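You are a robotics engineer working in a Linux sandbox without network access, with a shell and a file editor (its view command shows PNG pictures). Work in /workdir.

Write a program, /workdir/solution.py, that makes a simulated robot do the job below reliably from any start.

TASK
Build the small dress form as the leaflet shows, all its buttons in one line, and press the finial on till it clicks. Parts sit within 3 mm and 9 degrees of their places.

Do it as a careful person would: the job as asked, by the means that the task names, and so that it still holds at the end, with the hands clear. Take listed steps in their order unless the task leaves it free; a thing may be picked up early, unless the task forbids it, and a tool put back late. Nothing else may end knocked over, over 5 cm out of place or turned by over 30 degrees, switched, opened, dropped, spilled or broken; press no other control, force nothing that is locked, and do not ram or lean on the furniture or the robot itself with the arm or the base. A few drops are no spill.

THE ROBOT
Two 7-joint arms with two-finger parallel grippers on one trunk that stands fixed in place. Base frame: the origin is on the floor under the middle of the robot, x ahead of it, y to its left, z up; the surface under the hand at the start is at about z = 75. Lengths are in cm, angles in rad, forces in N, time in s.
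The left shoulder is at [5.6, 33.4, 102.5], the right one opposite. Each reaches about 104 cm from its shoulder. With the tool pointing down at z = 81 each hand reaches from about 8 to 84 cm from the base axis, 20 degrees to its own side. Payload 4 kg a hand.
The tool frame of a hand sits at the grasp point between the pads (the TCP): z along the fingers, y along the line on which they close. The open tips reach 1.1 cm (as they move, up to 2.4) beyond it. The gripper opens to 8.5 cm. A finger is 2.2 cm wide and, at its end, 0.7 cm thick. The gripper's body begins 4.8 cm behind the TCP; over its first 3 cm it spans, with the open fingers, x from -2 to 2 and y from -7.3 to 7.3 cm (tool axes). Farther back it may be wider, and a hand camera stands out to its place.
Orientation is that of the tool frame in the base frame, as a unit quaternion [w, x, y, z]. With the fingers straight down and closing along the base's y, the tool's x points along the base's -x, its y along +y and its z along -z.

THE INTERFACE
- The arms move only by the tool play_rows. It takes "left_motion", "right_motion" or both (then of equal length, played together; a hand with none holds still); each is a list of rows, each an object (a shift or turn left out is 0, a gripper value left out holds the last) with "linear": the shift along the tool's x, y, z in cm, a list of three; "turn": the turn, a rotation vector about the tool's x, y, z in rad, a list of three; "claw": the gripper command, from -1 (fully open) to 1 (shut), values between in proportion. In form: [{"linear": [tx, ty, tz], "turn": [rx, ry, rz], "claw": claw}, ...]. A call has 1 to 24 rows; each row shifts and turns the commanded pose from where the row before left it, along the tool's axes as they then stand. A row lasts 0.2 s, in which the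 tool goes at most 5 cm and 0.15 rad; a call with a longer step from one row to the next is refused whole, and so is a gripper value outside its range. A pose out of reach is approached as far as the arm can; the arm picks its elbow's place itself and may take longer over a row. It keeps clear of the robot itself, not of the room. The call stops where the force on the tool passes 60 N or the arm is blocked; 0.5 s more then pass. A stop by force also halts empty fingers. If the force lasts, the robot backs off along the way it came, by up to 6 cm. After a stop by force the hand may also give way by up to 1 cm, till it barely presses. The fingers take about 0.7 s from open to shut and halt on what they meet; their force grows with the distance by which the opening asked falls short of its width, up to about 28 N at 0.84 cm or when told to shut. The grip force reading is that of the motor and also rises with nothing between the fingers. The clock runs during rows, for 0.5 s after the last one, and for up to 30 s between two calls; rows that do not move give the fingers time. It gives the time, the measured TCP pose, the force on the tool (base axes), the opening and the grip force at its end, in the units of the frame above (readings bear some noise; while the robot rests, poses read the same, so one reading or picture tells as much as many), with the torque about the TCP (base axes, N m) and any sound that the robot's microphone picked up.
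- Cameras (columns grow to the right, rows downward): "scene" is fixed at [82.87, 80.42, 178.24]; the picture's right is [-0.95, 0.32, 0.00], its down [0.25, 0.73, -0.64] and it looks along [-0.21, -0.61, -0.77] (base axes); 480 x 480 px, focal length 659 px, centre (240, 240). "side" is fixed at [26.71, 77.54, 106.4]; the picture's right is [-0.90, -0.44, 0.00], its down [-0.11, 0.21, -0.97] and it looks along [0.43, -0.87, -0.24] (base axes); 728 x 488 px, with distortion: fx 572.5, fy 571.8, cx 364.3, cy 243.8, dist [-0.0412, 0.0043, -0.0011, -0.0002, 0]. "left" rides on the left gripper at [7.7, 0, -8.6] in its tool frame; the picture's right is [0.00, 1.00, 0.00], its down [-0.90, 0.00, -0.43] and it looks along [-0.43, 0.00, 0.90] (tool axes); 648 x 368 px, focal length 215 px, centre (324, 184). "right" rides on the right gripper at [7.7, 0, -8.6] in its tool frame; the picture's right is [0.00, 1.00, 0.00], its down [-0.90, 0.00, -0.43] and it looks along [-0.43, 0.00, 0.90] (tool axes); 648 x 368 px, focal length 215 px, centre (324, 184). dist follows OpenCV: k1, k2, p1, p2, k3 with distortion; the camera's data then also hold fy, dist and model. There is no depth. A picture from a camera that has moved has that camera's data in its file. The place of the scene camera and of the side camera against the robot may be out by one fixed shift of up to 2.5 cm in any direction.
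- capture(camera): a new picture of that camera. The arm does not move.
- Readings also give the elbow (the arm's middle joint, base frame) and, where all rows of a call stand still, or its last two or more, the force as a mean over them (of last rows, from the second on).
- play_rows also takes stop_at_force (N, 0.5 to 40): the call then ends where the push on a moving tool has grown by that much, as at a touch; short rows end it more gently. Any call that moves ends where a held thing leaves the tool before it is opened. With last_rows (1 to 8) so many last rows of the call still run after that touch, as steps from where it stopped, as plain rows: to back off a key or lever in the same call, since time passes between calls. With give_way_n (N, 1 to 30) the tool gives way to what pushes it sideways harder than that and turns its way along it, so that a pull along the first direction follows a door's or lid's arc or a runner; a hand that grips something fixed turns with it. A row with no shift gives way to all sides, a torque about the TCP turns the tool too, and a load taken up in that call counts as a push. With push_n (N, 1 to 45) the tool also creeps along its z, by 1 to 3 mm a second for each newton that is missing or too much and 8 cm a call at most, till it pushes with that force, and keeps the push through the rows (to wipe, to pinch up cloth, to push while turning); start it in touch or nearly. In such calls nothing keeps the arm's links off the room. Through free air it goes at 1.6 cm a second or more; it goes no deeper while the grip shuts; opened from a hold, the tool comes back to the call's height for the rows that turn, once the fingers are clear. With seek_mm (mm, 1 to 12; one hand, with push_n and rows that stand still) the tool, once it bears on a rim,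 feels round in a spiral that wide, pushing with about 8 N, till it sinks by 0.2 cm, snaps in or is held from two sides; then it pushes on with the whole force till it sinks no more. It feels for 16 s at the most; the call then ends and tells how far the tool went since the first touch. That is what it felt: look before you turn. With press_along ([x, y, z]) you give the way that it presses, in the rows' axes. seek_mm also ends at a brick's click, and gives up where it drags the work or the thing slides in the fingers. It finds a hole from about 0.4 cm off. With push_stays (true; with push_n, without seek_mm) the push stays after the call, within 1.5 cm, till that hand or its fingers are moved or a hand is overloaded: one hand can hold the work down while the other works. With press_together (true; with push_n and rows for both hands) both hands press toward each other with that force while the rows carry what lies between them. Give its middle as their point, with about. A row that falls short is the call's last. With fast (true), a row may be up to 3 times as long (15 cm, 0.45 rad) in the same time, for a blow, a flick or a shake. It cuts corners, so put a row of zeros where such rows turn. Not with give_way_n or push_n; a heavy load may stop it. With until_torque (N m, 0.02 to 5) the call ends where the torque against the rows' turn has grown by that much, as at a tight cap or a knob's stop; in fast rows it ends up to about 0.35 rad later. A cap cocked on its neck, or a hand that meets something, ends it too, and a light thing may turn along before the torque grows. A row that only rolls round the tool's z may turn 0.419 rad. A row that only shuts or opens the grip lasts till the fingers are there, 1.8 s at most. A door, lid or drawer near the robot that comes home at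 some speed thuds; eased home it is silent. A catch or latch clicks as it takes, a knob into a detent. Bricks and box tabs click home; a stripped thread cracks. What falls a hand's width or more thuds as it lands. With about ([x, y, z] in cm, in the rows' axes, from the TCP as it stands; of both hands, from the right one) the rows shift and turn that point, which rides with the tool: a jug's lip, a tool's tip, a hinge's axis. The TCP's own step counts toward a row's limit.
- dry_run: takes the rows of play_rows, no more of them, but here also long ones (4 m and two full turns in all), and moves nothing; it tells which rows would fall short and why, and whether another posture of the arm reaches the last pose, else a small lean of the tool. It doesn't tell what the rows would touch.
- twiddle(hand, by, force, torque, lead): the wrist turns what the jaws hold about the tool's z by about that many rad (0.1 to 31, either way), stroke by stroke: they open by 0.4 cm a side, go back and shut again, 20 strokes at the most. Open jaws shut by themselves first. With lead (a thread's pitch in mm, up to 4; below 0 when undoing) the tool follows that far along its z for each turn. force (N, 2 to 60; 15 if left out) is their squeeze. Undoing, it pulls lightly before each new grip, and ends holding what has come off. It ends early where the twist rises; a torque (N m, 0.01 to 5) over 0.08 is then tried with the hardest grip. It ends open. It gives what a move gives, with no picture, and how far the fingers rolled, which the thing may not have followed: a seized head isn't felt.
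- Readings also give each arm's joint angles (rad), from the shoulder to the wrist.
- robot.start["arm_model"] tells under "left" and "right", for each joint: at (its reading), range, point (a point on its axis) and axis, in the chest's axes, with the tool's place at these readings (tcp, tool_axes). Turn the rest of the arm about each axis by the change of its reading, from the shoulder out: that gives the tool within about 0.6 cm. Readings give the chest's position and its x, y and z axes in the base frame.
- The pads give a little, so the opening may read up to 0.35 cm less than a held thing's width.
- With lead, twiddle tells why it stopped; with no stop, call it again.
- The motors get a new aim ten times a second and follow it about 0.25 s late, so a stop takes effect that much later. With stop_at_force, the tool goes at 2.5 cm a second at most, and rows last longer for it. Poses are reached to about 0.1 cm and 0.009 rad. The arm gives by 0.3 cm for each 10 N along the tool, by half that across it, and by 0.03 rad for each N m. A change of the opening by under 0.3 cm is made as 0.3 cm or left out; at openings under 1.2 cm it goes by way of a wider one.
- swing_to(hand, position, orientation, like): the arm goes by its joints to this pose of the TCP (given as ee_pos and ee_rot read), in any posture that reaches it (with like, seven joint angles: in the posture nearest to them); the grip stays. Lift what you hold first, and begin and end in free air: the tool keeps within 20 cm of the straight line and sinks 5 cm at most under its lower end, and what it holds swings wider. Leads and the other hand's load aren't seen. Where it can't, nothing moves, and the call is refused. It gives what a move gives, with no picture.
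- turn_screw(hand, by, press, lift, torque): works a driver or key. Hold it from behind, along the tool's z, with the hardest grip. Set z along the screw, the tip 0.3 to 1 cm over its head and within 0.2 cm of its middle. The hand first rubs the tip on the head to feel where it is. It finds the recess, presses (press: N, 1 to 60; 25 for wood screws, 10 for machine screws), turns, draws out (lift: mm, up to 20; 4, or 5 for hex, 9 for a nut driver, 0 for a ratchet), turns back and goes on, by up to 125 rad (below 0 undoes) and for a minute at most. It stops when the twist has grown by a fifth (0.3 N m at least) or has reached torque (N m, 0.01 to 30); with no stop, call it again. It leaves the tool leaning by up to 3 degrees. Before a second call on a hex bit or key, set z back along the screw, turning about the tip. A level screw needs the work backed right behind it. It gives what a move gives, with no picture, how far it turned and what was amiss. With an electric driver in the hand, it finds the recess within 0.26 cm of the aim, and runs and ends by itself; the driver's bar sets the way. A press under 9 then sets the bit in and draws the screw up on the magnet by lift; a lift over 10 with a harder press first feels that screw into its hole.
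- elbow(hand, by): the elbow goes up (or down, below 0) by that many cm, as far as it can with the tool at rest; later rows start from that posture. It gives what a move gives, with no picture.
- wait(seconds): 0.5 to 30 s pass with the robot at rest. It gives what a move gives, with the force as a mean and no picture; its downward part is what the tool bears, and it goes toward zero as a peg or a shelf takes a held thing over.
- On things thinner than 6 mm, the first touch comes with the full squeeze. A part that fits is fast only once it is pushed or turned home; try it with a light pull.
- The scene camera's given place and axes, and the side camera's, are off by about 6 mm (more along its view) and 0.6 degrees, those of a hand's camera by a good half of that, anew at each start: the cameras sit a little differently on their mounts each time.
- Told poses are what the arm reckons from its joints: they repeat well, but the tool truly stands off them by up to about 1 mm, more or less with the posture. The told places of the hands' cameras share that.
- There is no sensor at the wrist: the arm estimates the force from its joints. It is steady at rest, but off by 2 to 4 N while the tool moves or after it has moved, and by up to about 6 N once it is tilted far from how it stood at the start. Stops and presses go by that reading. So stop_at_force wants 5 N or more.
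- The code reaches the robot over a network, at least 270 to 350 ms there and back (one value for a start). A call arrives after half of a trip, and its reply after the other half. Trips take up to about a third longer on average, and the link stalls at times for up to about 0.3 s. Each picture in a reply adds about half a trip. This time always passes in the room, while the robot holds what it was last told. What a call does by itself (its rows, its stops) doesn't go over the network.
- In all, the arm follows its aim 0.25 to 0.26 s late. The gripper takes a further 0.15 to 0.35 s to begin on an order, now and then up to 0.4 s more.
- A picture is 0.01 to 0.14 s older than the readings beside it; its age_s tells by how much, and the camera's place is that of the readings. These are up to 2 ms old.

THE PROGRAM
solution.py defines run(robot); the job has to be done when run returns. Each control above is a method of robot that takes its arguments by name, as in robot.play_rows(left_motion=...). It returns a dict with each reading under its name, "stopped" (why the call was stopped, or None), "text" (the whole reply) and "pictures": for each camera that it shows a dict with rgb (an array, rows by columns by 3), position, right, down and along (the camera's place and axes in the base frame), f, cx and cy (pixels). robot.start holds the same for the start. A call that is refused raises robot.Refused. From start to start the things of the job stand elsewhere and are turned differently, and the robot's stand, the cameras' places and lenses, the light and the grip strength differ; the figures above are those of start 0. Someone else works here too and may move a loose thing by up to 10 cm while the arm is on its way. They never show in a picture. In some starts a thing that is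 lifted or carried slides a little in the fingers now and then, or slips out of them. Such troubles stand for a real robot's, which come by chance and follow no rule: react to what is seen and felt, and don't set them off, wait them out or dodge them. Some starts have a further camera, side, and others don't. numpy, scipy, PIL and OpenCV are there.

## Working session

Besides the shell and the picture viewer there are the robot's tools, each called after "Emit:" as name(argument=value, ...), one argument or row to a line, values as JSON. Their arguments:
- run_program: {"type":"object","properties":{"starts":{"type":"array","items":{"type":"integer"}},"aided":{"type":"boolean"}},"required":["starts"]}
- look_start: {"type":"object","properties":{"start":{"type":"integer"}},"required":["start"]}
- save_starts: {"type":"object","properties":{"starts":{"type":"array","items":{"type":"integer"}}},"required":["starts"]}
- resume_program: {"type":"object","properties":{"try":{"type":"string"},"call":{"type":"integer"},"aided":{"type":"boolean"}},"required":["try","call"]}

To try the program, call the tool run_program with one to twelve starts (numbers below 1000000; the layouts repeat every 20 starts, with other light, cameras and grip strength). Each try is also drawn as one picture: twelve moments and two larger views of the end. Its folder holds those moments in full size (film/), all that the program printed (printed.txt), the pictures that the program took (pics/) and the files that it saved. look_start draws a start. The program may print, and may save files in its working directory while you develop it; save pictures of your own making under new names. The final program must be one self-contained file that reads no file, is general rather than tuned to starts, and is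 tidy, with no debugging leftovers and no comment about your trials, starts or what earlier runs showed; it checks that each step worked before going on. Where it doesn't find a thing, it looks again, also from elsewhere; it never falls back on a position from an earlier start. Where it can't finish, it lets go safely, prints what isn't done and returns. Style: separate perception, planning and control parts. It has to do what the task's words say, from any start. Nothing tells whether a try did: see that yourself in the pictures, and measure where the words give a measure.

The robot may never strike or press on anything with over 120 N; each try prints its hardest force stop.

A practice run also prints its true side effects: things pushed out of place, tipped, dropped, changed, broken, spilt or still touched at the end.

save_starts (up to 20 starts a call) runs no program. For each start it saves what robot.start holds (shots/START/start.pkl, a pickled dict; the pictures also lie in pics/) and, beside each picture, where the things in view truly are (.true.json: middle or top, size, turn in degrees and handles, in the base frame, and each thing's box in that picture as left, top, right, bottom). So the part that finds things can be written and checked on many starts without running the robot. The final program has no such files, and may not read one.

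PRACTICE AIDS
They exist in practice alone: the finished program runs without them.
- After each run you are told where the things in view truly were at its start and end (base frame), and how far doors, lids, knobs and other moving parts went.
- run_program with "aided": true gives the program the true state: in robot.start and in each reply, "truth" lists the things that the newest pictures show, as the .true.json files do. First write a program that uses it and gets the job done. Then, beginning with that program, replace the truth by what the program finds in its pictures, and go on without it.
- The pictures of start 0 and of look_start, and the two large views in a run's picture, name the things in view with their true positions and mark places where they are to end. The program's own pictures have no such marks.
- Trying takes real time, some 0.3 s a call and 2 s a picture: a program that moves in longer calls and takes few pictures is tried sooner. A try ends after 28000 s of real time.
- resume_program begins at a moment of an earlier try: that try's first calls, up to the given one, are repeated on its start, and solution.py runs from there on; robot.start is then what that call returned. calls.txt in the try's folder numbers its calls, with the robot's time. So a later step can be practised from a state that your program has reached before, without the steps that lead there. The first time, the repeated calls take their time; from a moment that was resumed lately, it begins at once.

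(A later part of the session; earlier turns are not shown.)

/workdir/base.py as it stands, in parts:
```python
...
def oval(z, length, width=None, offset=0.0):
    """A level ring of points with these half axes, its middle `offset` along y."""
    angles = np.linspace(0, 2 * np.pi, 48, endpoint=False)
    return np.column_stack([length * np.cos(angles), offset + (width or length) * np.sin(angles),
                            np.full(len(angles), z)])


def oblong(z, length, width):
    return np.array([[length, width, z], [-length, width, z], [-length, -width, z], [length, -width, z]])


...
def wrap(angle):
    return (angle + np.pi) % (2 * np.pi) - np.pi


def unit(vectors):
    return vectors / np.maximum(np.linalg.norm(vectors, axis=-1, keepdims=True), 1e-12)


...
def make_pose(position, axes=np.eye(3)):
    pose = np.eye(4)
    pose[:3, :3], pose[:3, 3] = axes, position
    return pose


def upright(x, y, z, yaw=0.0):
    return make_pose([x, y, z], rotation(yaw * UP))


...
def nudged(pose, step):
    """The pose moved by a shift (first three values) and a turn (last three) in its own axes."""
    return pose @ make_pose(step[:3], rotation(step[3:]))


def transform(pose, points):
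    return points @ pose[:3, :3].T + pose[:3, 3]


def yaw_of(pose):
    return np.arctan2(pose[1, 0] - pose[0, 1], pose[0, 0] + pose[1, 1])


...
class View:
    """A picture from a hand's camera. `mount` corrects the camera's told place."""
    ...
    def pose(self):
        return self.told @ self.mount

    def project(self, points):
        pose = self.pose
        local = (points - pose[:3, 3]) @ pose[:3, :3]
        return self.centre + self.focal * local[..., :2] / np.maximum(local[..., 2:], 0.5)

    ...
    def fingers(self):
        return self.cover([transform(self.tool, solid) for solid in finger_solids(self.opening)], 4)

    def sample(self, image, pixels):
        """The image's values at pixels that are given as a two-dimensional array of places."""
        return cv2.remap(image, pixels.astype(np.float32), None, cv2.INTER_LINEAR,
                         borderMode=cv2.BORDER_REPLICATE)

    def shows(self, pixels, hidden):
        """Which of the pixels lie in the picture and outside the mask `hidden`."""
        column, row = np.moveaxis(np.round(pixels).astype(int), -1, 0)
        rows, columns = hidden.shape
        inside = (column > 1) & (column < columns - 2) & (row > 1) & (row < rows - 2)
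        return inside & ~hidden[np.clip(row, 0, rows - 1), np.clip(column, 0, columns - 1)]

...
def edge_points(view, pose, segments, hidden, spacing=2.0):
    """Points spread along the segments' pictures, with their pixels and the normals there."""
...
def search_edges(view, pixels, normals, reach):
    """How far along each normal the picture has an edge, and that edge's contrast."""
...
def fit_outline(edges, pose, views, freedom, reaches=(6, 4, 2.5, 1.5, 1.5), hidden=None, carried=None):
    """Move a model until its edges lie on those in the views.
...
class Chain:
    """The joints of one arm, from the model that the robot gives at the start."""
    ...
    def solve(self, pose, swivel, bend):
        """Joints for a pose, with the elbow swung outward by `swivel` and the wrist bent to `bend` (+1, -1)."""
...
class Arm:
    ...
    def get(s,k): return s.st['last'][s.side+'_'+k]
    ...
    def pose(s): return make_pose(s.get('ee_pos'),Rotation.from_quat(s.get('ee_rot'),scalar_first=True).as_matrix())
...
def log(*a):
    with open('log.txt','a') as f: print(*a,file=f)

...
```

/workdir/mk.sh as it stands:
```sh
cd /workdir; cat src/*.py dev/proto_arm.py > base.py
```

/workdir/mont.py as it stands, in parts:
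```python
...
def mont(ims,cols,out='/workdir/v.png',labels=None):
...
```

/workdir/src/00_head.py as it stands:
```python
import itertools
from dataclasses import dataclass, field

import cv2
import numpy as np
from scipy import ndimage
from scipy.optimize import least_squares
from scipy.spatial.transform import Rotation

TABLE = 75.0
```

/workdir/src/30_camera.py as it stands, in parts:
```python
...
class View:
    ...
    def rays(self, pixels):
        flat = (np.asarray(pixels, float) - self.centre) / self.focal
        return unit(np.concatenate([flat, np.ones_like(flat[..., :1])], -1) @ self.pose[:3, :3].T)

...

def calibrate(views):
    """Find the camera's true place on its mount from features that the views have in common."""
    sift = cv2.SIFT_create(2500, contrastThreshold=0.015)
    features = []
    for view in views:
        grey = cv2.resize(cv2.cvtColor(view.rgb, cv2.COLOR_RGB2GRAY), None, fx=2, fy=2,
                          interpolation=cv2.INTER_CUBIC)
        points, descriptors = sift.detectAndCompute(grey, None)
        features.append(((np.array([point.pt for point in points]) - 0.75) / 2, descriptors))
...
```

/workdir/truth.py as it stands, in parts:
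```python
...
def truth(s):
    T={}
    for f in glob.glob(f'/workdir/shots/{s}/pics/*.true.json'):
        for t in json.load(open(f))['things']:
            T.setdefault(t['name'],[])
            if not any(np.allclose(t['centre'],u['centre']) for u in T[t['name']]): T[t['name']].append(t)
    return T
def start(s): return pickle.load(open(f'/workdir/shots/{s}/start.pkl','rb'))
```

```bash
cd /workdir && cat solution.py | sed -n '/^def blend/,$p'; cat dev/prep.py dev/shapefit.py mont.py truth.py; ls runs runs/007_start20 | head -120
```

```text
def blend(a,b,u): return make_pose(a[:3,3]+(b[:3,3]-a[:3,3])*u,a[:3,:3]@rotation(u*rotation_vector(a[:3,:3].T@b[:3,:3])))
V=[((46,30,105),0,0),((54,18,104),1.57,0),((58,0,104),2.2,0.45),((72,10,104),3.14,0.45),((72,32,104),3.14,0.45),((52,30,104),3.9,0)]
def run(robot):
    st={'last':robot.start,'T':{t['name']:t for t in robot.start['truth']}}
    L=Arm(robot,'left',st); R=Arm(robot,'right',st)
    for A in (R,L):
        A.go(at_height(A.pose,max(105,A.pose[2,3])))
    for A in (R,L):
        A.swing(make_pose([40,40*A.sg,106],hand_axes(0.3*A.sg)),0.7)
    for A in (R,L):
        for k,(p,y,l) in enumerate(V):
            A.go(make_pose([p[0],p[1]*A.sg,p[2]],hand_axes(y*A.sg,l)),step=4.8); A.look(f'{A.side}{k}')
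        A.go(make_pose([40,42*A.sg,106],hand_axes(3.5*A.sg)))
    T=st['T']; f=np.array(T['dress form foot']['centre'][:2])
    pickle.dump(T,open('truth.pkl','wb'))
    for n,t in list(T.items()):
        c=np.array(t['centre']); 
        if n in('book','dress form leaflet') or np.linalg.norm(c[:2]-f)<19: continue
        if not((c[0]<53 and abs(c[1])>4) or (c[1]>12 and c[0]<68)): continue
        A=L if c[1]>0 else R; sg=A.sg
        if A.chain.solve(make_pose([c[0],c[1],103],hand_axes(1.5*sg)),0.7,1) is None: continue
        A.swing(make_pose([c[0],c[1],103],hand_axes(0.3*sg)),0.8)
        for k,(y,l,fw) in enumerate([(0.3,0,0),(0.3,-0.45,4),(1.87,0,0),(3.14,0.45,-1),(3.44,0,0),(5.0,0,0)]):
            p=np.array([c[0],c[1],80.5])+heading(y*sg)*(-fw)
            if k==4: A.go(make_pose(p,hand_axes(3.3*sg)))
            A.go(make_pose(p,hand_axes(y*sg,l))); A.look(n.replace(' ','_')+f'_{A.side}_{k}')
        A.go(at_height(A.pose,104),make_pose([40,42*A.sg,106],hand_axes(3.5*A.sg)))
    if abs(f[0]-64.3)<0.05 and abs(f[1]-3.8)<0.05:
        L.swing(make_pose([45,14,112],hand_axes(0.01)),0.7)
        R.swing(make_pose([45,-3,121],hand_axes(-1.57,1.57+0.445)),0.7)
        for k,(y,c) in enumerate([(0,-1),(1.57,-1),(1.57,-0.3),(1.57,0.4),(3.14,0.4)]):
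            L.go(make_pose([45,14,112],hand_axes(y)),c=c); L.grip(c); R.look('grip%d'%k); pickle.dump((L.pose,L.get('finger_gap')),open('gripL%d.pkl'%k,'wb'))
import sys; sys.path.insert(0,'/workdir')
from base import *
import glob,os
np.set_printoptions(precision=3,suppress=True,linewidth=200)
M={}
for d in sorted(glob.glob('/workdir/runs/00[67]_*')):
  for side in ('left','right'):
    V=[View(*pickle.load(open(f'{d}/{side}{k}.pkl','rb'))[:3]) for k in range(6)]
    m,n=calibrate(V); M[d,side]=m
    rel=np.array([np.r_[(np.linalg.inv(v.tool)@v.told)[:3,3],rotation_vector((np.linalg.inv(v.tool)@v.told)[:3,:3])] for v in V])
    if '007' in d: print(d[-2:],side,n,DEBUG['step'][:3],np.degrees(DEBUG['step'][3:]),'told',rel.mean(0)[:3],rel.std(0))
pickle.dump(M,open('/workdir/mounts.pkl','wb'))
import sys; sys.path.insert(0,'/workdir')
from base import *; from mont import *
import glob,os
np.set_printoptions(precision=3,suppress=True,linewidth=200)
M=pickle.load(open('/workdir/mounts.pkl','rb'))
def sl(p): return [oval(0,p[0],p[1],p[2]),oval(p[8],p[3],p[4],p[5])],oval(p[8],p[3],p[4],p[5]),oblong(p[8],p[6],p[7])
def cream(p): return [oval(0,p[0],p[1],p[2]),oval(p[9],p[3],p[4],p[5]),oval(p[8],p[10],p[11])],None,oblong(p[8],p[6],p[7])
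def flat(p): return None,oval(p[2],p[0]),oval(p[2],p[1])
def neck(p): return [oval(0,p[3]),oval(p[2],p[0])],oval(p[2],p[0]),oval(p[2],p[1])
def col(p): return [oval(0,p[3]),oval(1.2,p[4]),oval(1.6,p[5]),oval(2.0,p[6]),oval(p[2],p[0])],oval(p[2],p[0]),oval(p[2],p[1])
def fin(p): return [oval(0,p[0]),oval(p[1],p[2]),oval(2.3,p[3]),oval(p[4],p[5])],None,None
S={'blue slice':(sl,[4.3,2.75,0,4.35,2.8,0,.58,.36,1.6]),'yellow slice':(sl,[4.35,2.8,0,3.95,2.55,0,.58,.36,1.6]),
'green slice':(sl,[3.95,2.55,0,3.25,2.2,0,.58,.36,1.6]),'pink slice':(sl,[3.25,2.2,0,2.9,2.0,0,.58,.36,1.6]),
'purple slice':(sl,[2.9,2.0,0,3.45,2.45,-.1,.58,.36,1.6]),'orange slice':(sl,[3.45,2.45,-.1,3.95,2.8,-.4,.58,.36,1.6]),
'teal slice':(sl,[3.95,2.8,-.4,4.15,2.35,-.2,.58,.36,1.6]),'red slice':(sl,[4.15,2.35,-.2,4.45,1.9,0,.58,.36,1.6]),
'cream shoulder slice':(cream,[4.45,1.9,0,4.2,1.7,0,.58,.36,2.1,0.8,1.3,1.2]),'hip disc':(flat,[2.7,.65,.9]),'neck ring':(flat,[1.5,.65,.9]),
'neck piece':(neck,[1.15,.65,1.4,1.3]),'turned column':(col,[1.35,.65,3.2,1.5,1.6,1.7,1.6]),'top finial':(fin,[1.1,1.6,1.2,.85,2.7,.35])}
def segs(fn,p,view,pose):
    hull,top,hole=fn(p); pts=[];S=[];n=0
    if hull is not None:
        P=np.vstack(hull); h=cv2.convexHull(view.project(transform(pose,P)).astype(np.float32),returnPoints=False).ravel()
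        s=np.stack([h,np.roll(h,-1)],1)
        if top is not None: s=s[~(s>=len(P)-48).all(1)]
        S.append(s); pts.append(P); n+=len(P)
    for r in (top,hole):
        if r is not None: i=n+np.arange(len(r)); S.append(np.stack([i,np.roll(i,-1)],1)); pts.append(r); n+=len(r)
    return np.vstack(pts),np.vstack(S)
def allpts(fn,p):
    hull,top,hole=fn(p); return np.vstack((hull or [])+[r for r in (top,hole) if r is not None])
def data(name):
    out=[]
    for f in sorted(glob.glob(f'/workdir/runs/007_*/{name.replace(" ","_")}_*_0.pkl')):
        d=os.path.dirname(f); side=f.split('_')[-2]; V=[]
        for k in range(6):
            D=pickle.load(open(f[:-5]+f'{k}.pkl','rb')); V.append(View(*D[:3],M[d,side]))
        t=[t for t in D[3] if t['name']==name]
        if not t: continue
        t=t[0]; T0=pickle.load(open(d+'/truth.pkl','rb'))[name]
        if np.abs(np.subtract(T0['centre'],t['centre'])).max()>0.3: continue
        out.append((V,upright(*t['centre'][:2],75,np.radians(t['yaw'])),t))
    return out[:5]
if __name__=='__main__':
  ims=[]
  for name,(fn,p0) in S.items():
    p=np.array(p0,float); D=data(name); poses=[d[1] for d in D]; slice_='slice' in name
    def E(view,pose): P,s=segs(fn,p,view,pose); return P[s]
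    for it in range(5):
        A=[];b=[]; off=[]
        for i,(V,_,t) in enumerate(D):
            poses[i]=fit_outline(E,poses[i],V,np.array([1,1,1e-6,0,0,.1*slice_]),reaches=(8,5,3,2) if it==0 else (2.5,1.5)).pose
            off.append(np.r_[poses[i][:3,:3].T@(np.array(t['centre'])-poses[i][:3,3]),np.degrees(wrap(yaw_of(poses[i])-np.radians(t['yaw'])))])
            for v in V:
                fr=np.array([.1,.1,.03,0,0,.005*slice_])
                po=fit_outline(E,poses[i],[v],fr,reaches=(2.5,1.5)).pose
                P,s=segs(fn,p,v,po)
                aug=np.hstack([P]+[(allpts(fn,p+1e-3*e)-P)/1e-3 for e in np.eye(len(p))])
                ends=v.project(transform(po,P[s])); L=np.linalg.norm(ends[:,1]-ends[:,0],axis=1)
                pts,pix,nor=edge_points(v,po,P[s],v.fingers())
                seg=P[s]; dvec=seg[:,1]-seg[:,0]; u=np.clip(np.einsum('nsk,sk->ns',pts[:,None]-seg[None,:,0],dvec)/np.sum(dvec**2,1),0,1)
                j=np.argmin(np.linalg.norm(seg[None,:,0]+u[...,None]*dvec-pts[:,None],axis=2),1); u=u[np.arange(len(j)),j][:,None]
                a=aug[s[j,0]]*(1-u)+aug[s[j,1]]*u
                o,c=search_edges(v,pix,nor,[4,3,2,1.5,1.5][it])
                Js=np.column_stack([np.sum((v.project(transform(po,pts+1e-3*a[:,3+3*k:6+3*k]))-pix)*nor,1)/1e-3 for k in range(len(p))])
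                Jp=np.column_stack([np.sum((v.project(transform(nudged(po,1e-3*e),pts))-pix)*nor,1)/1e-3 for e in np.eye(6)])
                w=np.clip((c-3)/15,0,1)/(1+(o/[2,1.5,1,.6,.5][it])**2)**2
                H=Jp.T*w@Jp+np.diag(1/np.maximum(fr,1e-6)**2); X=Js.T*w@Jp
                A.append(Js.T*w@Js-X@np.linalg.solve(H,X.T)); b.append(Js.T*w@o-X@np.linalg.solve(H,Jp.T*w@o))
        K=np.eye(len(p))*30; hi={sl:8,cream:8,flat:2,neck:2,col:2,fin:4}[fn]; K[hi,hi]=1e4*3
        p=p+np.linalg.solve(sum(A)+K,sum(b)+K@(np.array(p0)-p))
    print(name,len(D),p,'| bbox centre',np.mean(off,0),np.std(off,0))
    for k in (0,1,3):
        v=D[0][0][k]; po=poses[0]; u=v.project(po[:3,3]+[0,0,1]); r=int(max(D[0][2]['size'])*8.5+10); sc=240/(2*r)
        im=cv2.resize(cv2.getRectSubPix(v.rgb,(2*r,2*r),(float(u[0]),float(u[1]))),(240,240),interpolation=cv2.INTER_CUBIC)[:,:,::-1].copy()
        for q in edge_points(v,po,E(v,po),v.fingers(),3)[1]:
            q=(q-u)*sc+119.5; cv2.circle(im,(int(q[0]*8),int(q[1]*8)),4,(0,255,0),-1,cv2.LINE_AA,3)
        ims.append(im)
  mont(ims[1::3]+ims[0::3][:2]+ims[2::3][8:],8)
import cv2,numpy as np,pickle
def ld(f):
    d=pickle.load(open(f,'rb')); return d
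def mont(ims,cols,out='/workdir/v.png',labels=None):
    h=max(i.shape[0] for i in ims); w=max(i.shape[1] for i in ims)
    rows=(len(ims)+cols-1)//cols
    M=np.zeros((rows*h,cols*w,3),np.uint8)
    for k,i in enumerate(ims):
        i=np.ascontiguousarray(i)
        if i.ndim==2: i=np.dstack([i]*3)
        if labels: cv2.putText(i,str(labels[k]),(4,18),0,0.55,(0,255,255),1)
        M[k//cols*h:k//cols*h+i.shape[0],k%cols*w:k%cols*w+i.shape[1]]=i
    cv2.imwrite(out,M)
def up(im,s): return cv2.resize(np.ascontiguousarray(im),None,fx=s,fy=s,interpolation=cv2.INTER_CUBIC if s>1 else cv2.INTER_AREA)
def gam(im,g=0.7): return (255*(im/255.)**g).astype(np.uint8)
import json,glob,pickle
import numpy as np
def truth(s):
    T={}
    for f in glob.glob(f'/workdir/shots/{s}/pics/*.true.json'):
        for t in json.load(open(f))['things']:
            T.setdefault(t['name'],[])
            if not any(np.allclose(t['centre'],u['centre']) for u in T[t['name']]): T[t['name']].append(t)
    return T
def start(s): return pickle.load(open(f'/workdir/shots/{s}/start.pkl','rb'))
runs:
002_start0
003_start0
004_start0
005_start0
006_start0
006_start1
006_start13
006_start6
007_start20
007_start23
007_start24
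007_start25
007_start29
007_start31
007_start35
007_start37
007_start39

runs/007_start20:
blue_slice_left_0.pkl
blue_slice_left_1.pkl
blue_slice_left_2.pkl
blue_slice_left_3.pkl
blue_slice_left_4.pkl
blue_slice_left_5.pkl
calls.txt
cream_shoulder_slice_left_0.pkl
cream_shoulder_slice_left_1.pkl
cream_shoulder_slice_left_2.pkl
cream_shoulder_slice_left_3.pkl
cream_shoulder_slice_left_4.pkl
cream_shoulder_slice_left_5.pkl
film
film.png
green_slice_left_0.pkl
green_slice_left_1.pkl
green_slice_left_2.pkl
green_slice_left_3.pkl
green_slice_left_4.pkl
green_slice_left_5.pkl
left0.pkl
left1.pkl
left2.pkl
left3.pkl
left4.pkl
left5.pkl
log.txt
pics
printed.txt
purple_slice_right_0.pkl
purple_slice_right_1.pkl
purple_slice_right_2.pkl
purple_slice_right_3.pkl
purple_slice_right_4.pkl
purple_slice_right_5.pkl
red_slice_left_0.pkl
red_slice_left_1.pkl
red_slice_left_2.pkl
red_slice_left_3.pkl
red_slice_left_4.pkl
red_slice_left_5.pkl
right0.pkl
right1.pkl
right2.pkl
right3.pkl
right4.pkl
right5.pkl
solution.py
truth.pkl
yellow_slice_right_0.pkl
yellow_slice_right_1.pkl
yellow_slice_right_2.pkl
yellow_slice_right_3.pkl
yellow_slice_right_4.pkl
yellow_slice_right_5.pkl
```

View /workdir/start0/pics/000_scene.png

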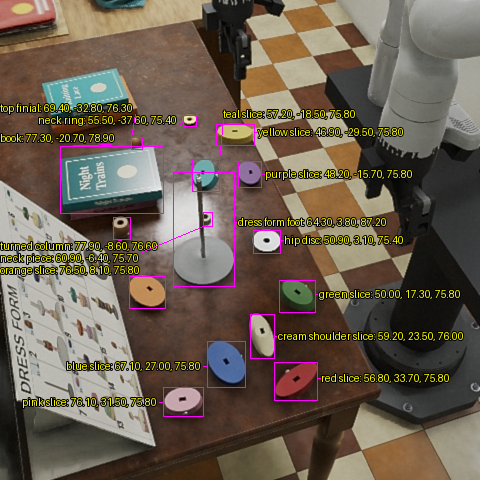

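```bash
cd /workdir && cat > t.py <<'E'
from base import *; from truth import *
np.set_printoptions(precision=2,suppress=True,linewidth=200)
S=start(0); print(np.array(S['arm_model']['left']['range']).T)
for s in range(20):
    S=start(s); C={k:Chain(S,k) for k in('left','right')}; T=truth(s)
    f=T['dress form foot'][0]; out=[]
    for n,ts in T.items():
        if n in('book','dress form leaflet','dress form foot'): continue
        t=ts[0]; c=np.array(t['centre'])
        d,k=min((np.linalg.norm(c[:2]-C[k].shoulder[:2]),k) for k in C)
        if d>70:
            az=np.arctan2(*(c-C[k].shoulder)[1::-1]); out.append('%s %.0f (%.0f)'%(n[:6],d,np.degrees(abs(wrap(2*(np.radians(t['yaw'])-az))/2))) if 'slice' in n else '%s %.0f'%(n[:6],d))
    print(s,C['left'].shoulder,f['centre'][:2],f['yaw'],len(T),out)
print(C['left'].upper,C['left'].fore,C['left'].hand)
print(T['book'],T['dress form leaflet'])
E
python t.py
```

```text
[[-3.05 -2.2  -3.05  0.03 -3.05 -2.04 -3.05]
 [ 3.05  2.2   3.05  2.53  3.05  2.04  3.05]]
0 [  6.    33.01 102.47] [64.3, 3.8] 87.0 16 ['turned 76', 'pink s 70 (5)', 'orange 75 (45)']
1 [  6.    33.01 102.47] [67.1, 6.2] 5.0 15 ['pink s 70 (23)', 'neck p 75']
2 [  6.01  33.   102.47] [55.8, 2.0] -177.0 16 []
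3 [  6.02  32.99 102.48] [63.8, -1.5] 166.0 16 ['neck p 78']
4 [  6.01  33.   102.49] [71.7, -7.2] 40.0 15 ['pink s 71 (52)', 'neck p 76']
5 [  6.01  32.99 102.49] [65.9, 8.6] -100.0 16 ['red sl 70 (67)', 'cream  73 (88)', 'neck p 78']
6 [  6.01  33.   102.49] [71.8, -9.6] -89.0 15 ['hip di 70', 'orange 80 (43)', 'neck p 81']
7 [  6.01  32.99 102.48] [51.8, -0.5] 172.0 15 ['orange 73 (23)', 'neck p 74']
8 [  6.02  33.   102.46] [68.6, 7.0] -91.0 15 ['pink s 71 (62)', 'orange 72 (71)', 'neck p 82']
9 [  6.01  32.99 102.49] [64.7, 0.8] -94.0 16 ['turned 71']
10 [  6.01  33.01 102.48] [66.8, 12.0] 156.0 16 ['turned 81']
11 [  5.99  33.01 102.47] [67.6, 10.2] 175.0 15 []
12 [  6.02  33.01 102.47] [67.1, -7.6] -71.0 16 ['pink s 72 (4)']
13 [  6.01  33.   102.5 ] [64.1, -3.3] 167.0 16 []
14 [  6.02  33.01 102.5 ] [69.8, 3.7] -93.0 16 ['pink s 79 (82)', 'orange 71 (26)']
15 [  6.    33.   102.49] [57.9, 0.1] 180.0 16 ['neck p 72']
16 [  6.03  33.   102.49] [60.6, 3.8] -77.0 16 ['purple 75 (77)']
17 [  6.01  33.01 102.48] [73.1, 7.0] -76.0 16 []
18 [  5.99  33.   102.47] [65.3, -0.5] 72.0 15 ['hip di 77', 'orange 73 (79)']
19 [  6.01  33.   102.48] [64.3, 6.8] -83.0 15 ['purple 76 (72)', 'orange 72 (81)']
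42.07428104157084 31.435242083037565 30.950005342390057Traceback (most recent call last):
  File "/workdir/t.py", line 15, in <module>
    print(T['book'],T['dress form leaflet'])
          ~^^^^^^^^
KeyError: 'book'
```

```bash
cd /workdir && cat > dev/data.py <<'E'
import sys; sys.path.insert(0,'/workdir')
from base import *; from mont import *
import glob,os
np.set_printoptions(precision=2,suppress=True,linewidth=200)
M=pickle.load(open('/workdir/mounts.pkl','rb'))
RUNS=sorted(glob.glob('/workdir/runs/00[67]_*'))
def survey(d):
    V=[];T={};B=[]
    for side in('right','left'):
        for k in range(6):
            D=pickle.load(open(f'{d}/{side}{k}.pkl','rb')); V.append(View(*D[:3],M[d,side]))
            for t in D[3]:
                if t['name']=='book':
                    if not any(b['centre']==t['centre'] for b in B): B.append(t)
                else: T[t['name']]=t
    return V,T,B
E
cat > t.py <<'E'
from dev.data import *
ims=[]
xs=np.arange(30,100,.2); ys=np.arange(-58,58,.2)
for d in RUNS[4:8]:
    V,T,B=survey(d)
    G=np.stack(np.meshgrid(xs[::-1],ys[::-1],[76.3],indexing='ij'),-1)[:,:,0]
    st=[]
    for v in V:
        p=v.project(G); ok=v.shows(p,v.fingers())&(np.linalg.norm(G-v.pose[:3,3],axis=2)<60)
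        st.append(np.where(ok[...,None],v.sample(v.smooth,p),np.nan))
    st=np.array(st); ims.append(gam(np.nan_to_num(np.nanmedian(st,0))[:,:,::-1]))
print(B,T['dress form leaflet'])
mont(ims,2)
E
python t.py 2>&1 | grep -v -i warn
```

```text
[{'name': 'book', 'centre': [77.3, -15.7, 78.9], 'size': [13.5, 20.0, 2.6], 'yaw': -96.0, 'tilt': 0, 'foot_top_z': [77.6, 80.2]}, {'name': 'book', 'centre': [77.4, -45.1, 78.9], 'size': [12.2, 18.0, 2.6], 'yaw': -88.0, 'tilt': 0, 'foot_top_z': [77.6, 80.2]}] {'name': 'dress form leaflet', 'centre': [91.9, 21.5, 88.3], 'size': [42.0, 19.3, 26.5], 'yaw': -90.0, 'tilt': 0, 'foot_top_z': [75.0, 101.5]}
```

View /workdir/v.png

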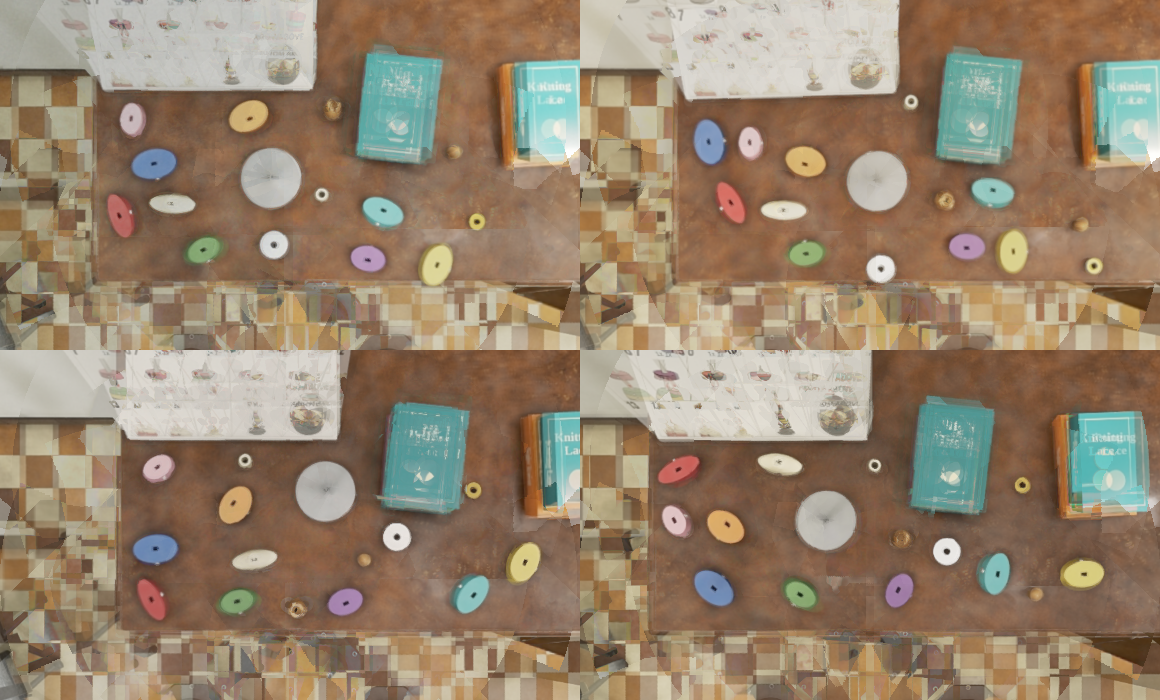

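```bash
cd /workdir && cat > t.py <<'E'
from dev.data import *
import collections,warnings; warnings.simplefilter('ignore')
C=collections.defaultdict(list)
for d in RUNS:
    V,T,B=survey(d)
    for n,t in list(T.items())+[('book',B[0])]:
        if 'leaflet' in n: continue
        r={'top finial':.6,'neck piece':.95,'neck ring':1.1,'turned column':1.05,'dress form foot':4,'cream shoulder slice':1.1}.get(n,1.5)
        z=t['foot_top_z'][1] if 'foot' not in n else 76.2
        P=oval(z,r)+[*t['centre'][:2],0]; Q=oval(75,max(t['size'][:2])/2+1.5)+[*t['centre'][:2],0]
        for v in V:
            for nn,X in ((n,P),('table',Q)):
                p=v.project(X); ok=v.shows(p,v.fingers())
                if ok.mean()>.9 and np.linalg.norm(X[0]-v.pose[:3,3])<55 and not(nn=='table' and (n=='book' or t['centre'][0]<50)): C[nn].append(np.median(v.sample(v.smooth,p[None])[0],0))
for n,c in C.items():
    c=np.array(c); l=np.log(c+8); f=np.c_[l[:,0]-l[:,1],l[:,2]-l[:,1],l.mean(1)]
    print('%-22s'%n,len(c),np.median(c,0).round(),np.median(f,0),np.percentile(f,5,axis=0),np.percentile(f,95,axis=0))
E
python t.py
```

```text
dress form foot        59 [155. 154. 145.] [ 0.01 -0.05  5.06] [-0.01 -0.09  4.88] [ 0.06 -0.    5.25]
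table                  691 [85. 56. 39.] [ 0.37 -0.31  4.18] [ 0.21 -0.41  3.91] [ 0.46 -0.18  4.63]
turned column          70 [178. 149.  98.] [ 0.18 -0.39  5.  ] [ 0.12 -0.51  4.79] [ 0.29 -0.2   5.17]
hip disc               76 [207. 205. 197.] [ 0.01 -0.03  5.35] [-0.04 -0.06  5.21] [0.03 0.02 5.48]
blue slice             64 [ 75. 104. 152.] [-0.29  0.34  4.73] [-0.38  0.27  4.57] [-0.22  0.45  4.99]
yellow slice           54 [200. 186. 101.] [ 0.07 -0.6   5.1 ] [ 0.03 -0.76  4.93] [ 0.13 -0.38  5.22]
green slice            60 [ 97. 130.  78.] [-0.29 -0.51  4.68] [-0.38 -0.58  4.49] [-0.2  -0.4   4.98]
pink slice             75 [197. 164. 164.] [0.17 0.   5.2 ] [ 0.11 -0.02  5.08] [0.22 0.07 5.34]
purple slice           69 [133.  93. 139.] [0.32 0.36 4.86] [0.24 0.27 4.63] [0.39 0.44 5.07]
orange slice           78 [191. 137.  71.] [ 0.31 -0.6   4.89] [ 0.17 -0.68  4.71] [ 0.42 -0.43  5.1 ]
teal slice             65 [103. 169. 165.] [-0.48 -0.03  5.02] [-0.6  -0.08  4.83] [-0.35  0.03  5.19]
red slice              56 [169.  67.  61.] [ 0.85 -0.09  4.56] [ 0.72 -0.13  4.4 ] [0.97 0.01 4.77]
cream shoulder slice   77 [202. 195. 170.] [ 0.03 -0.12  5.28] [-0.01 -0.17  5.18] [ 0.06 -0.06  5.41]
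neck piece             76 [194. 186. 163.] [ 0.04 -0.13  5.24] [ 0.01 -0.17  5.09] [ 0.07 -0.07  5.41]
neck ring              63 [197. 175.  74.] [ 0.11 -0.74  4.99] [ 0.   -0.91  4.67] [ 0.22 -0.06  5.52]
top finial             63 [163. 126.  77.] [ 0.26 -0.46  4.83] [ 0.17 -0.58  4.67] [ 0.3  -0.33  4.97]
book                   83 [ 59. 126. 122.] [-0.67 -0.04  4.66] [-0.81 -0.08  4.42] [-0.15  0.05  5.06]
```

```bash
cd /workdir && cat > t.py <<'E'
from dev.data import *
ims=[]
for k in range(6):
    D=pickle.load(open(f'runs/003_start0/rod{k}.pkl','rb')); v=View(D[0],make_pose(D[1],D[2]),8.53,M['/workdir/runs/006_start0','left'])
    u=v.project(np.array([64.3,3.8,98.5])); print(v.pose[:3,3],u)
    ims.append(up(cv2.getRectSubPix(v.rgb,(64,64),(float(u[0]),float(u[1])))[:,:,::-1],5))
for k in (0,3):
    D=pickle.load(open(f'runs/003_start0/rod{k}.pkl','rb')); v=View(D[0],make_pose(D[1],D[2]),8.53,M['/workdir/runs/006_start0','left'])
    u=v.project(np.array([64.3,3.8,76.5]))
    ims.append(up(cv2.getRectSubPix(v.rgb,(107,107),(float(u[0]),float(u[1])))[:,:,::-1],3))
mont(ims,4)
E
python t.py
```

```text
[ 56.4    3.93 110.49] [320.83 213.61]
[ 58.46   4.06 110.35] [319.41 184.67]
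[ 58.58   4.16 110.32] [317.9  182.74]
[ 64.24  -4.24 110.4 ] [321.61 216.09]
[ 64.03   1.77 110.47] [318.49 122.33]
[ 50.85   3.97 102.06] [320.31 177.98]
```

View /workdir/v.png

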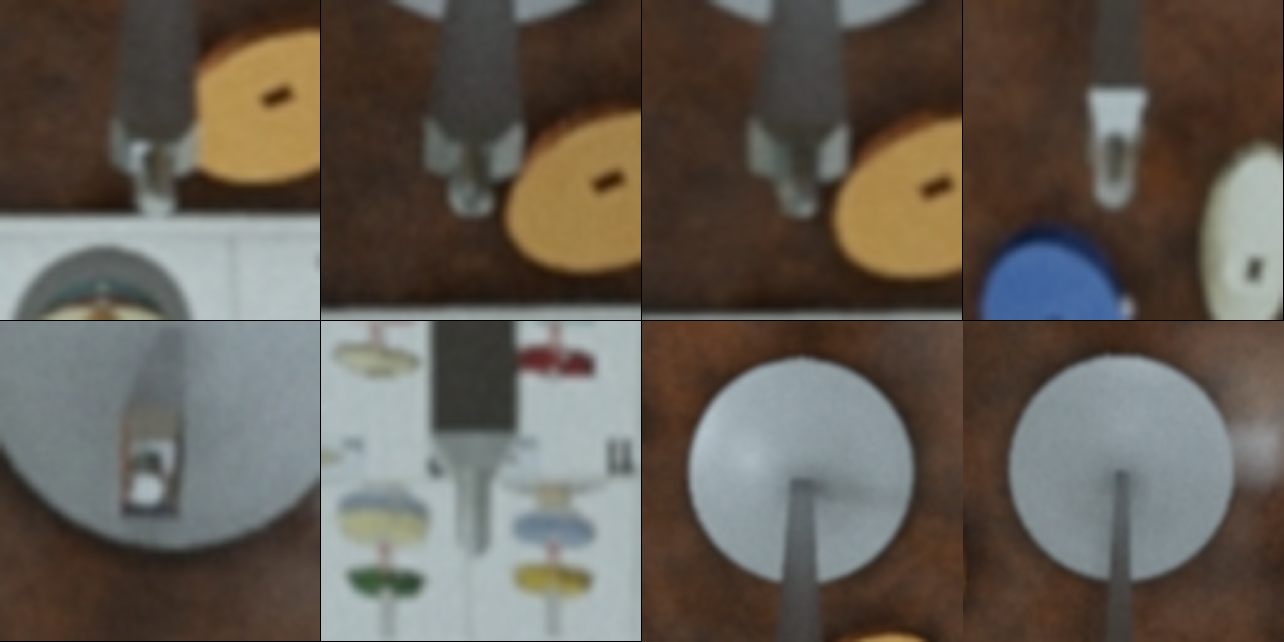

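```bash
cd /workdir && cat > dev/standfit.py <<'E'
import sys; sys.path.insert(0,'/workdir')
from dev.data import *
np.set_printoptions(precision=3,suppress=True,linewidth=200)
V=[]
for k in range(6):
    D=pickle.load(open(f'/workdir/runs/003_start0/rod{k}.pkl','rb')); V.append(View(D[0],make_pose(D[1],D[2]),8.53,M['/workdir/runs/006_start0','left']))
# a b z1 z2 c d pin ztop R rim
p0=np.array([.55,.3,-1.7,-1.2,.25,.25,.22,0,6,.8])
def solids(p):
    return [[oval(-24.5,p[8]),oval(-24.5+p[9],p[8])],[oblong(-22.5,p[0],p[1]),oblong(p[2],p[0],p[1]),oblong(p[3],p[4],p[5])],[oval(p[3],p[6]),oval(p[7],p[6])]]
def idx(p,v,po):
    S=[];n=0
    for rings in solids(p):
        P=np.vstack(rings); h=cv2.convexHull(v.project(transform(po,P)).astype(np.float32),returnPoints=False).ravel()
        s=np.stack([h,np.roll(h,-1)],1)
        if len(P)==12: s=s[~(s<4).all(1)&~(s>=8).all(1)]
        S.append(s+n); n+=len(P)
    i=96+4+np.arange(4); S.append(np.stack([i,np.roll(i,-1)],1)[[np.argmax([np.dot(po[:3,:3]@d,v.pose[:3,3]-po[:3,3]) for d in([0,1,0],[-1,0,0],[0,-1,0],[1,0,0])])]])
    return np.vstack(S)
def pts(p): return np.vstack([r for s in solids(p) for r in s])
p=p0.copy(); pose=upright(64.3,3.8,99.5,np.radians(87))
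for it in range(6):
    E=lambda v,po: pts(p)[idx(p,v,po)]
    f=fit_outline(E,pose,V,np.array([.3,.3,.05,.002,.002,.05]),reaches=(4,2.5,1.5)); pose=f.pose
    A=[];b=[]
    for v in V:
        fr=np.array([.05,.05,.02,.002,.002,.002]); po=fit_outline(E,pose,[v],fr,reaches=(2,1.5)).pose
        P=pts(p); s=idx(p,v,po); aug=np.hstack([P]+[(pts(p+1e-3*e)-P)/1e-3 for e in np.eye(len(p))])
        q,pix,nor=edge_points(v,po,P[s],v.fingers(),1.)
        seg=P[s]; dv=seg[:,1]-seg[:,0]; u=np.clip(np.einsum('nsk,sk->ns',q[:,None]-seg[None,:,0],dv)/np.sum(dv**2,1),0,1)
        j=np.argmin(np.linalg.norm(seg[None,:,0]+u[...,None]*dv-q[:,None],axis=2),1); u=u[np.arange(len(j)),j][:,None]
        a=aug[s[j,0]]*(1-u)+aug[s[j,1]]*u
        o,c=search_edges(v,pix,nor,[3,3,2,1.5,1.5,1.5][it])
        Js=np.column_stack([np.sum((v.project(transform(po,q+1e-3*a[:,3+3*k:6+3*k]))-pix)*nor,1)/1e-3 for k in range(len(p))])
        Jp=np.column_stack([np.sum((v.project(transform(nudged(po,1e-3*e),q))-pix)*nor,1)/1e-3 for e in np.eye(6)])
        w=np.clip((c-3)/15,0,1)/(1+(o/[2,1.5,1,.6,.5,.5][it])**2)**2
        H=Jp.T*w@Jp+np.diag(1/fr**2); X=Js.T*w@Jp
        A.append(Js.T*w@Js-X@np.linalg.solve(H,X.T)); b.append(Js.T*w@o-X@np.linalg.solve(H,Jp.T*w@o))
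    K=np.eye(len(p))*10; p=p+np.linalg.solve(sum(A)+K,sum(b)+K@(p0-p))
    print(p,pose[:3,3],np.degrees(yaw_of(pose)).round(1),round(f.match,2))
ims=[]
for v in V:
    po=fit_outline(E,pose,[v],fr,reaches=(2,1.5)).pose
    u=v.project(po[:3,3]-[0,0,1]); r=30; sc=300/(2*r)
    im=gam(cv2.resize(cv2.getRectSubPix(v.rgb,(2*r,2*r),(float(u[0]),float(u[1]))),(300,300),interpolation=cv2.INTER_CUBIC)[:,:,::-1]).copy()
    for q in edge_points(v,po,E(v,po),v.fingers(),1.5)[1]:
        q=(q-u)*sc+149.5; cv2.circle(im,(int(q[0]*8),int(q[1]*8)),4,(0,255,0),-1,cv2.LINE_AA,3)
    ims.append(im)
mont(ims,3)
E
python dev/standfit.py
```

```text
[ 0.584  0.315 -1.682 -1.186  0.256  0.321  0.224 -0.179  6.023  0.779] [64.365  3.702 99.599] 84.4 0.8
[ 0.59   0.324 -1.666 -1.158  0.205  0.347  0.224 -0.202  6.03   0.759] [64.39   3.7   99.587] 84.3 0.87
[ 0.592  0.33  -1.665 -1.114  0.174  0.346  0.228 -0.207  6.032  0.754] [64.4    3.704 99.579] 85.0 0.88
[ 0.591  0.337 -1.668 -1.093  0.16   0.342  0.231 -0.207  6.033  0.757] [64.409  3.706 99.575] 85.5 0.88
[ 0.591  0.34  -1.672 -1.074  0.152  0.34   0.234 -0.212  6.033  0.761] [64.41   3.706 99.576] 85.8 0.89
[ 0.591  0.341 -1.671 -1.064  0.139  0.341  0.236 -0.211  6.033  0.763] [64.412  3.708 99.572] 86.1 0.88
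```

View /workdir/v.png

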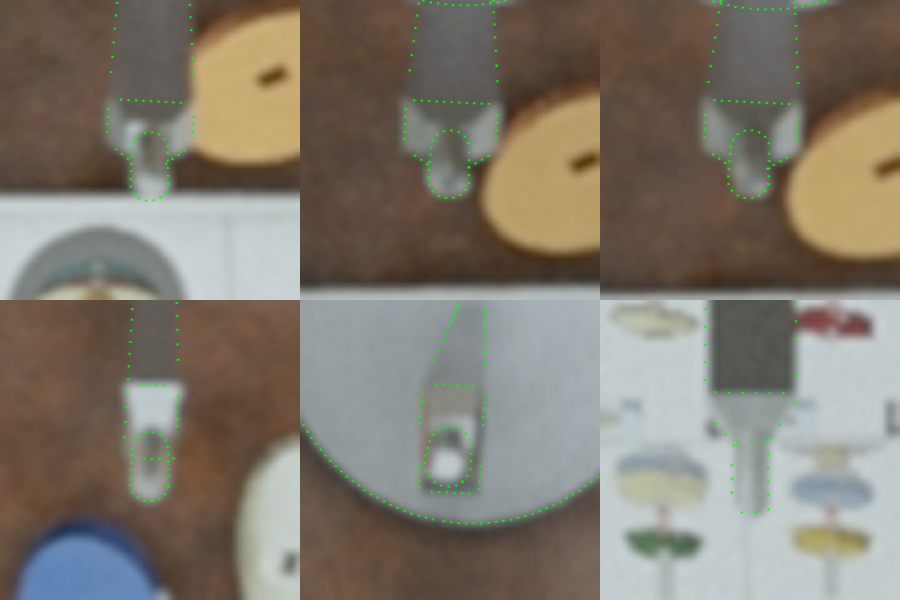

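```bash
cd /workdir
python - <<'E'
from truth import *
import collections
D=collections.defaultdict(set)
for s in range(20):
    for n,ts in truth(s).items():
        for t in ts: D[n].add(tuple(t['size']))
for n in D: print(n,D[n])
E
cat > src/10_shapes.py <<'E'


# ======================================================================================
# What the parts, the stand and the hand look like.
# ======================================================================================

def oval(z, length, width=None, offset=0.0):
    """A level ring of points with these half axes, its middle `offset` along y."""
    angles = np.linspace(0, 2 * np.pi, 48, endpoint=False)
    return np.column_stack([length * np.cos(angles), offset + (width or length) * np.sin(angles),
                            np.full(len(angles), z)])


def oblong(z, length, width):
    return np.array([[length, width, z], [-length, width, z], [-length, -width, z], [length, -width, z]])


@dataclass(frozen=True, eq=False)
class Part:
    """A part in its own frame: the origin is at the foot of its hole, and a slice's button faces -y."""

    name: str
    colour: tuple
    sections: tuple
    keyed: bool = False
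    mirror: bool = False
    rim: bool = True
    bored: bool = True

    @cached_property
    def rings(self):
        return [oval(*section) for section in self.sections]

    @cached_property
    def points(self):
        return np.vstack(self.rings)

    @property
    def height(self):
        return self.sections[-1][0]

    @property
    def radius(self):
        return np.abs(self.points[:, :2]).max()


def plain_slice(name, colour, bottom, top):
    return Part(name + " slice", colour, ((0.0, *bottom), (1.6, *top)), keyed=True)


# The leaflet's order, from the foot up.
PARTS = [
    Part("turned column", (178, 149, 98), ((0.0, 1.52), (1.2, 1.67), (1.6, 1.72), (2.0, 1.67), (3.2, 1.41))),
    Part("hip disc", (207, 205, 197), ((0.0, 2.75), (0.9, 2.75)), mirror=True),
    plain_slice("blue", (75, 104, 152), (4.28, 2.78, 0.0), (4.40, 2.85, 0.0)),
    plain_slice("yellow", (200, 186, 101), (4.41, 2.86, 0.0), (4.01, 2.61, 0.0)),
    plain_slice("green", (97, 130, 78), (4.03, 2.62, 0.0), (3.28, 2.23, 0.0)),
    plain_slice("pink", (197, 164, 164), (3.29, 2.24, 0.0), (2.97, 2.08, 0.0)),
    plain_slice("purple", (133, 93, 139), (2.95, 2.06, 0.0), (3.49, 2.49, -0.3)),
    plain_slice("orange", (191, 137, 71), (3.46, 2.46, -0.3), (3.97, 2.83, -0.6)),
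    plain_slice("teal", (103, 169, 165), (3.99, 2.85, -0.6), (4.20, 2.38, -0.2)),
    plain_slice("red", (169, 67, 61), (4.20, 2.40, -0.2), (4.50, 1.87, 0.0)),
    Part("shoulder slice", (202, 195, 170), ((0.0, 4.52, 1.91), (0.92, 4.52, 1.83), (2.1, 1.61, 1.31)),
         keyed=True, rim=False),
    Part("neck piece", (194, 186, 163), ((0.0, 1.31), (1.4, 1.17))),
    Part("neck ring", (197, 175, 74), ((0.0, 1.53), (0.9, 1.53)), mirror=True),
    Part("finial", (163, 126, 77), ((0.0, 1.14), (1.75, 1.22), (2.3, 0.84), (2.7, 0.28)), rim=False, bored=False),
]
FINIAL = PARTS[-1]
SLOT, BORE = (0.617, 0.367), 0.7

# The stand's frame is at the tip of its rod, with x along the rod's wide side.
TIP = TABLE + 24.5
FOOT = Part("foot", (155, 154, 145), ((0.0, 6.03), (0.78, 6.03)), rim=False, bored=False)
ROD, PIN = (0.6, 0.345), 0.235


def seat_of(part):
    """The height at which the part's underside belongs."""
    return TABLE + 2.0 + sum(below.height for below in PARTS[:PARTS.index(part)])


def fingertip(opening):
    """How far the fingertips reach beyond the tool's point at this opening."""
    return np.sqrt(5.715 ** 2 - (opening / 2 - 0.49) ** 2) - 3.22


def finger_solids(opening):
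    """The fingers and the palm as convex clouds of corner points, in the tool's frame."""
    half, tip = opening / 2, fingertip(opening)
    knuckle = max(6.4, half + 3.1)
    pad = [(half, tip), (half + 0.75, tip), (half + 1.5, tip - 3.8), (half, tip - 3.8)]
    links = [(half, tip - 3.8), (half + 1.6, tip - 3.3), (half + 3.1, tip - 4.6), (knuckle, -6.0),
             (knuckle, -9.0), (0.5, -9.0), (0.5, -7.0)]
    palm = [(0.0, -4.8), (3.0, -4.8), (3.8, -8.0), (0.0, -8.0)]
    return [np.array([(x, side * y, z) for y, z in profile for x in (-depth, depth)])
            for profile, depth in ((pad, 1.1), (links, 2.0), (palm, 2.0)) for side in (-1, 1)]
E
sed -i 's/^from dataclasses import dataclass, field/from dataclasses import dataclass, field\nfrom functools import cached_property, lru_cache/' src/00_head.py
python - <<'E'
s=open('/workdir/src/30_camera.py').read()
i=s.index('def calibrate(views)')
s=s[:i]+'''def match_features(views):
    """For each pair of views: the two views and the pixels at which they show the same features."""
    sift = cv2.SIFT_create(2500, contrastThreshold=0.015)
    features = []
    for view in views:
        grey = cv2.resize(cv2.cvtColor(view.rgb, cv2.COLOR_RGB2GRAY), None, fx=2, fy=2,
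                          interpolation=cv2.INTER_CUBIC)
        points, descriptors = sift.detectAndCompute(grey, None)
        if len(points) > 2:
            features.append((view, (np.array([point.pt for point in points]) - 0.75) / 2, descriptors))
    pairs = []
    for (first, here, these), (second, there, those) in itertools.combinations(features, 2):
        nearest = cv2.BFMatcher().knnMatch(these, those, k=2)
        good = np.array([(a.queryIdx, a.trainIdx) for a, b in nearest if a.distance < 0.75 * b.distance], int)
        if len(good):
            pairs.append((first, here[good[:, 0]], second, there[good[:, 1]]))
    return pairs


def ray_misses(first, here, second, there):
    """How far, in pixels, the two rays of each match pass by each other."""
    a, b = first.rays(here), second.rays(there)
    base = unit(second.pose[:3, 3] - first.pose[:3, 3])
    lever = np.hypot(*(np.linalg.norm(np.cross(base, ray), axis=1) for ray in (a, b)))
    return first.focal * (np.cross(a, b) @ base) / lever


def calibrate(views, pairs):
    """Find the camera's true place on its mount, and correct the views by it."""

    def misses(step):
        for view in views:
            view.mount = nudged(np.eye(4), step)
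        return np.concatenate([ray_misses(*pair) for pair in pairs])

    step, spread = np.zeros(6), np.array([0.35, 0.35, 0.35, 0.006, 0.006, 0.006])
    for gate, scale in ((10.0, 2.0), (3.0, 0.6), (1.2, 0.3)):
        close = np.abs(misses(step)) < gate
        step = least_squares(lambda s: np.r_[misses(s)[close], 0.3 * s / spread], step, loss="cauchy",
                             f_scale=scale, x_scale=spread).x
    misses(step)
    return views[0].mount


def triangulate(pairs):
    """The places of the matched features."""
    points = []
    for first, here, second, there in pairs:
        a, b = first.rays(here), second.rays(there)
        normal = np.cross(a, b)
        sine = np.linalg.norm(normal, axis=1)
        depth = np.sum(np.cross(second.pose[:3, 3] - first.pose[:3, 3], b) * normal, 1) / np.maximum(sine, 0.01) ** 2
        sound = (np.abs(ray_misses(first, here, second, there)) < 1.0) & (sine > 0.15) & (depth > 8)
        points.append((first.pose[:3, 3] + depth[:, None] * a)[sound])
    return np.vstack(points)
'''
open('/workdir/src/30_camera.py','w').write(s)
E
sh mk.sh; cat > t.py <<'E'
from dev.data import *
P={}
for d in RUNS:
    V,T,B=survey(d); P[d]=np.vstack([triangulate(match_features(V[i:i+6])) for i in (0,6)])
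pickle.dump(P,open('cloud.pkl','wb'))
ims=[]
for d in RUNS[4:10]:
    V,T,B=survey(d); im=np.zeros((350,580,3),np.uint8)
    for p in P[d]:
        h=p[2]-75; c=(80,80,80) if h<-2 else (0,160,0) if h<3.5 else (255,255,0) if h<6 else (0,int(max(0,255-8*h)),255)
        cv2.circle(im,(int((58-p[1])*5),int((100-p[0])*5)),1,c,-1)
    for b in B+[T['dress form leaflet']]:
        q=transform(upright(*b['centre'],np.radians(b['yaw'])),oblong(0,b['size'][0]/2,b['size'][1]/2)); cv2.polylines(im,[np.int32(np.c_[(58-q[:,1])*5,(100-q[:,0])*5])],True,(255,255,255))
    ims.append(im)
mont(ims,2)
E
python t.py
```

```text
dress form foot {(12.0, 12.0, 24.5)}
turned column {(3.4, 3.4, 3.2)}
hip disc {(5.4, 5.4, 0.9)}
blue slice {(8.7, 5.6, 1.6)}
yellow slice {(8.7, 5.6, 1.6)}
green slice {(7.9, 5.1, 1.6)}
pink slice {(6.5, 4.4, 1.6)}
purple slice {(6.9, 4.9, 1.6)}
orange slice {(7.9, 5.6, 1.6)}
teal slice {(8.3, 5.6, 1.6)}
red slice {(8.9, 4.7, 1.6)}
cream shoulder slice {(8.9, 3.8, 2.1)}
neck piece {(2.6, 2.6, 1.4)}
neck ring {(3.0, 3.0, 0.9)}
top finial {(2.4, 2.4, 2.7)}
book {(13.5, 20.0, 2.6)}
```

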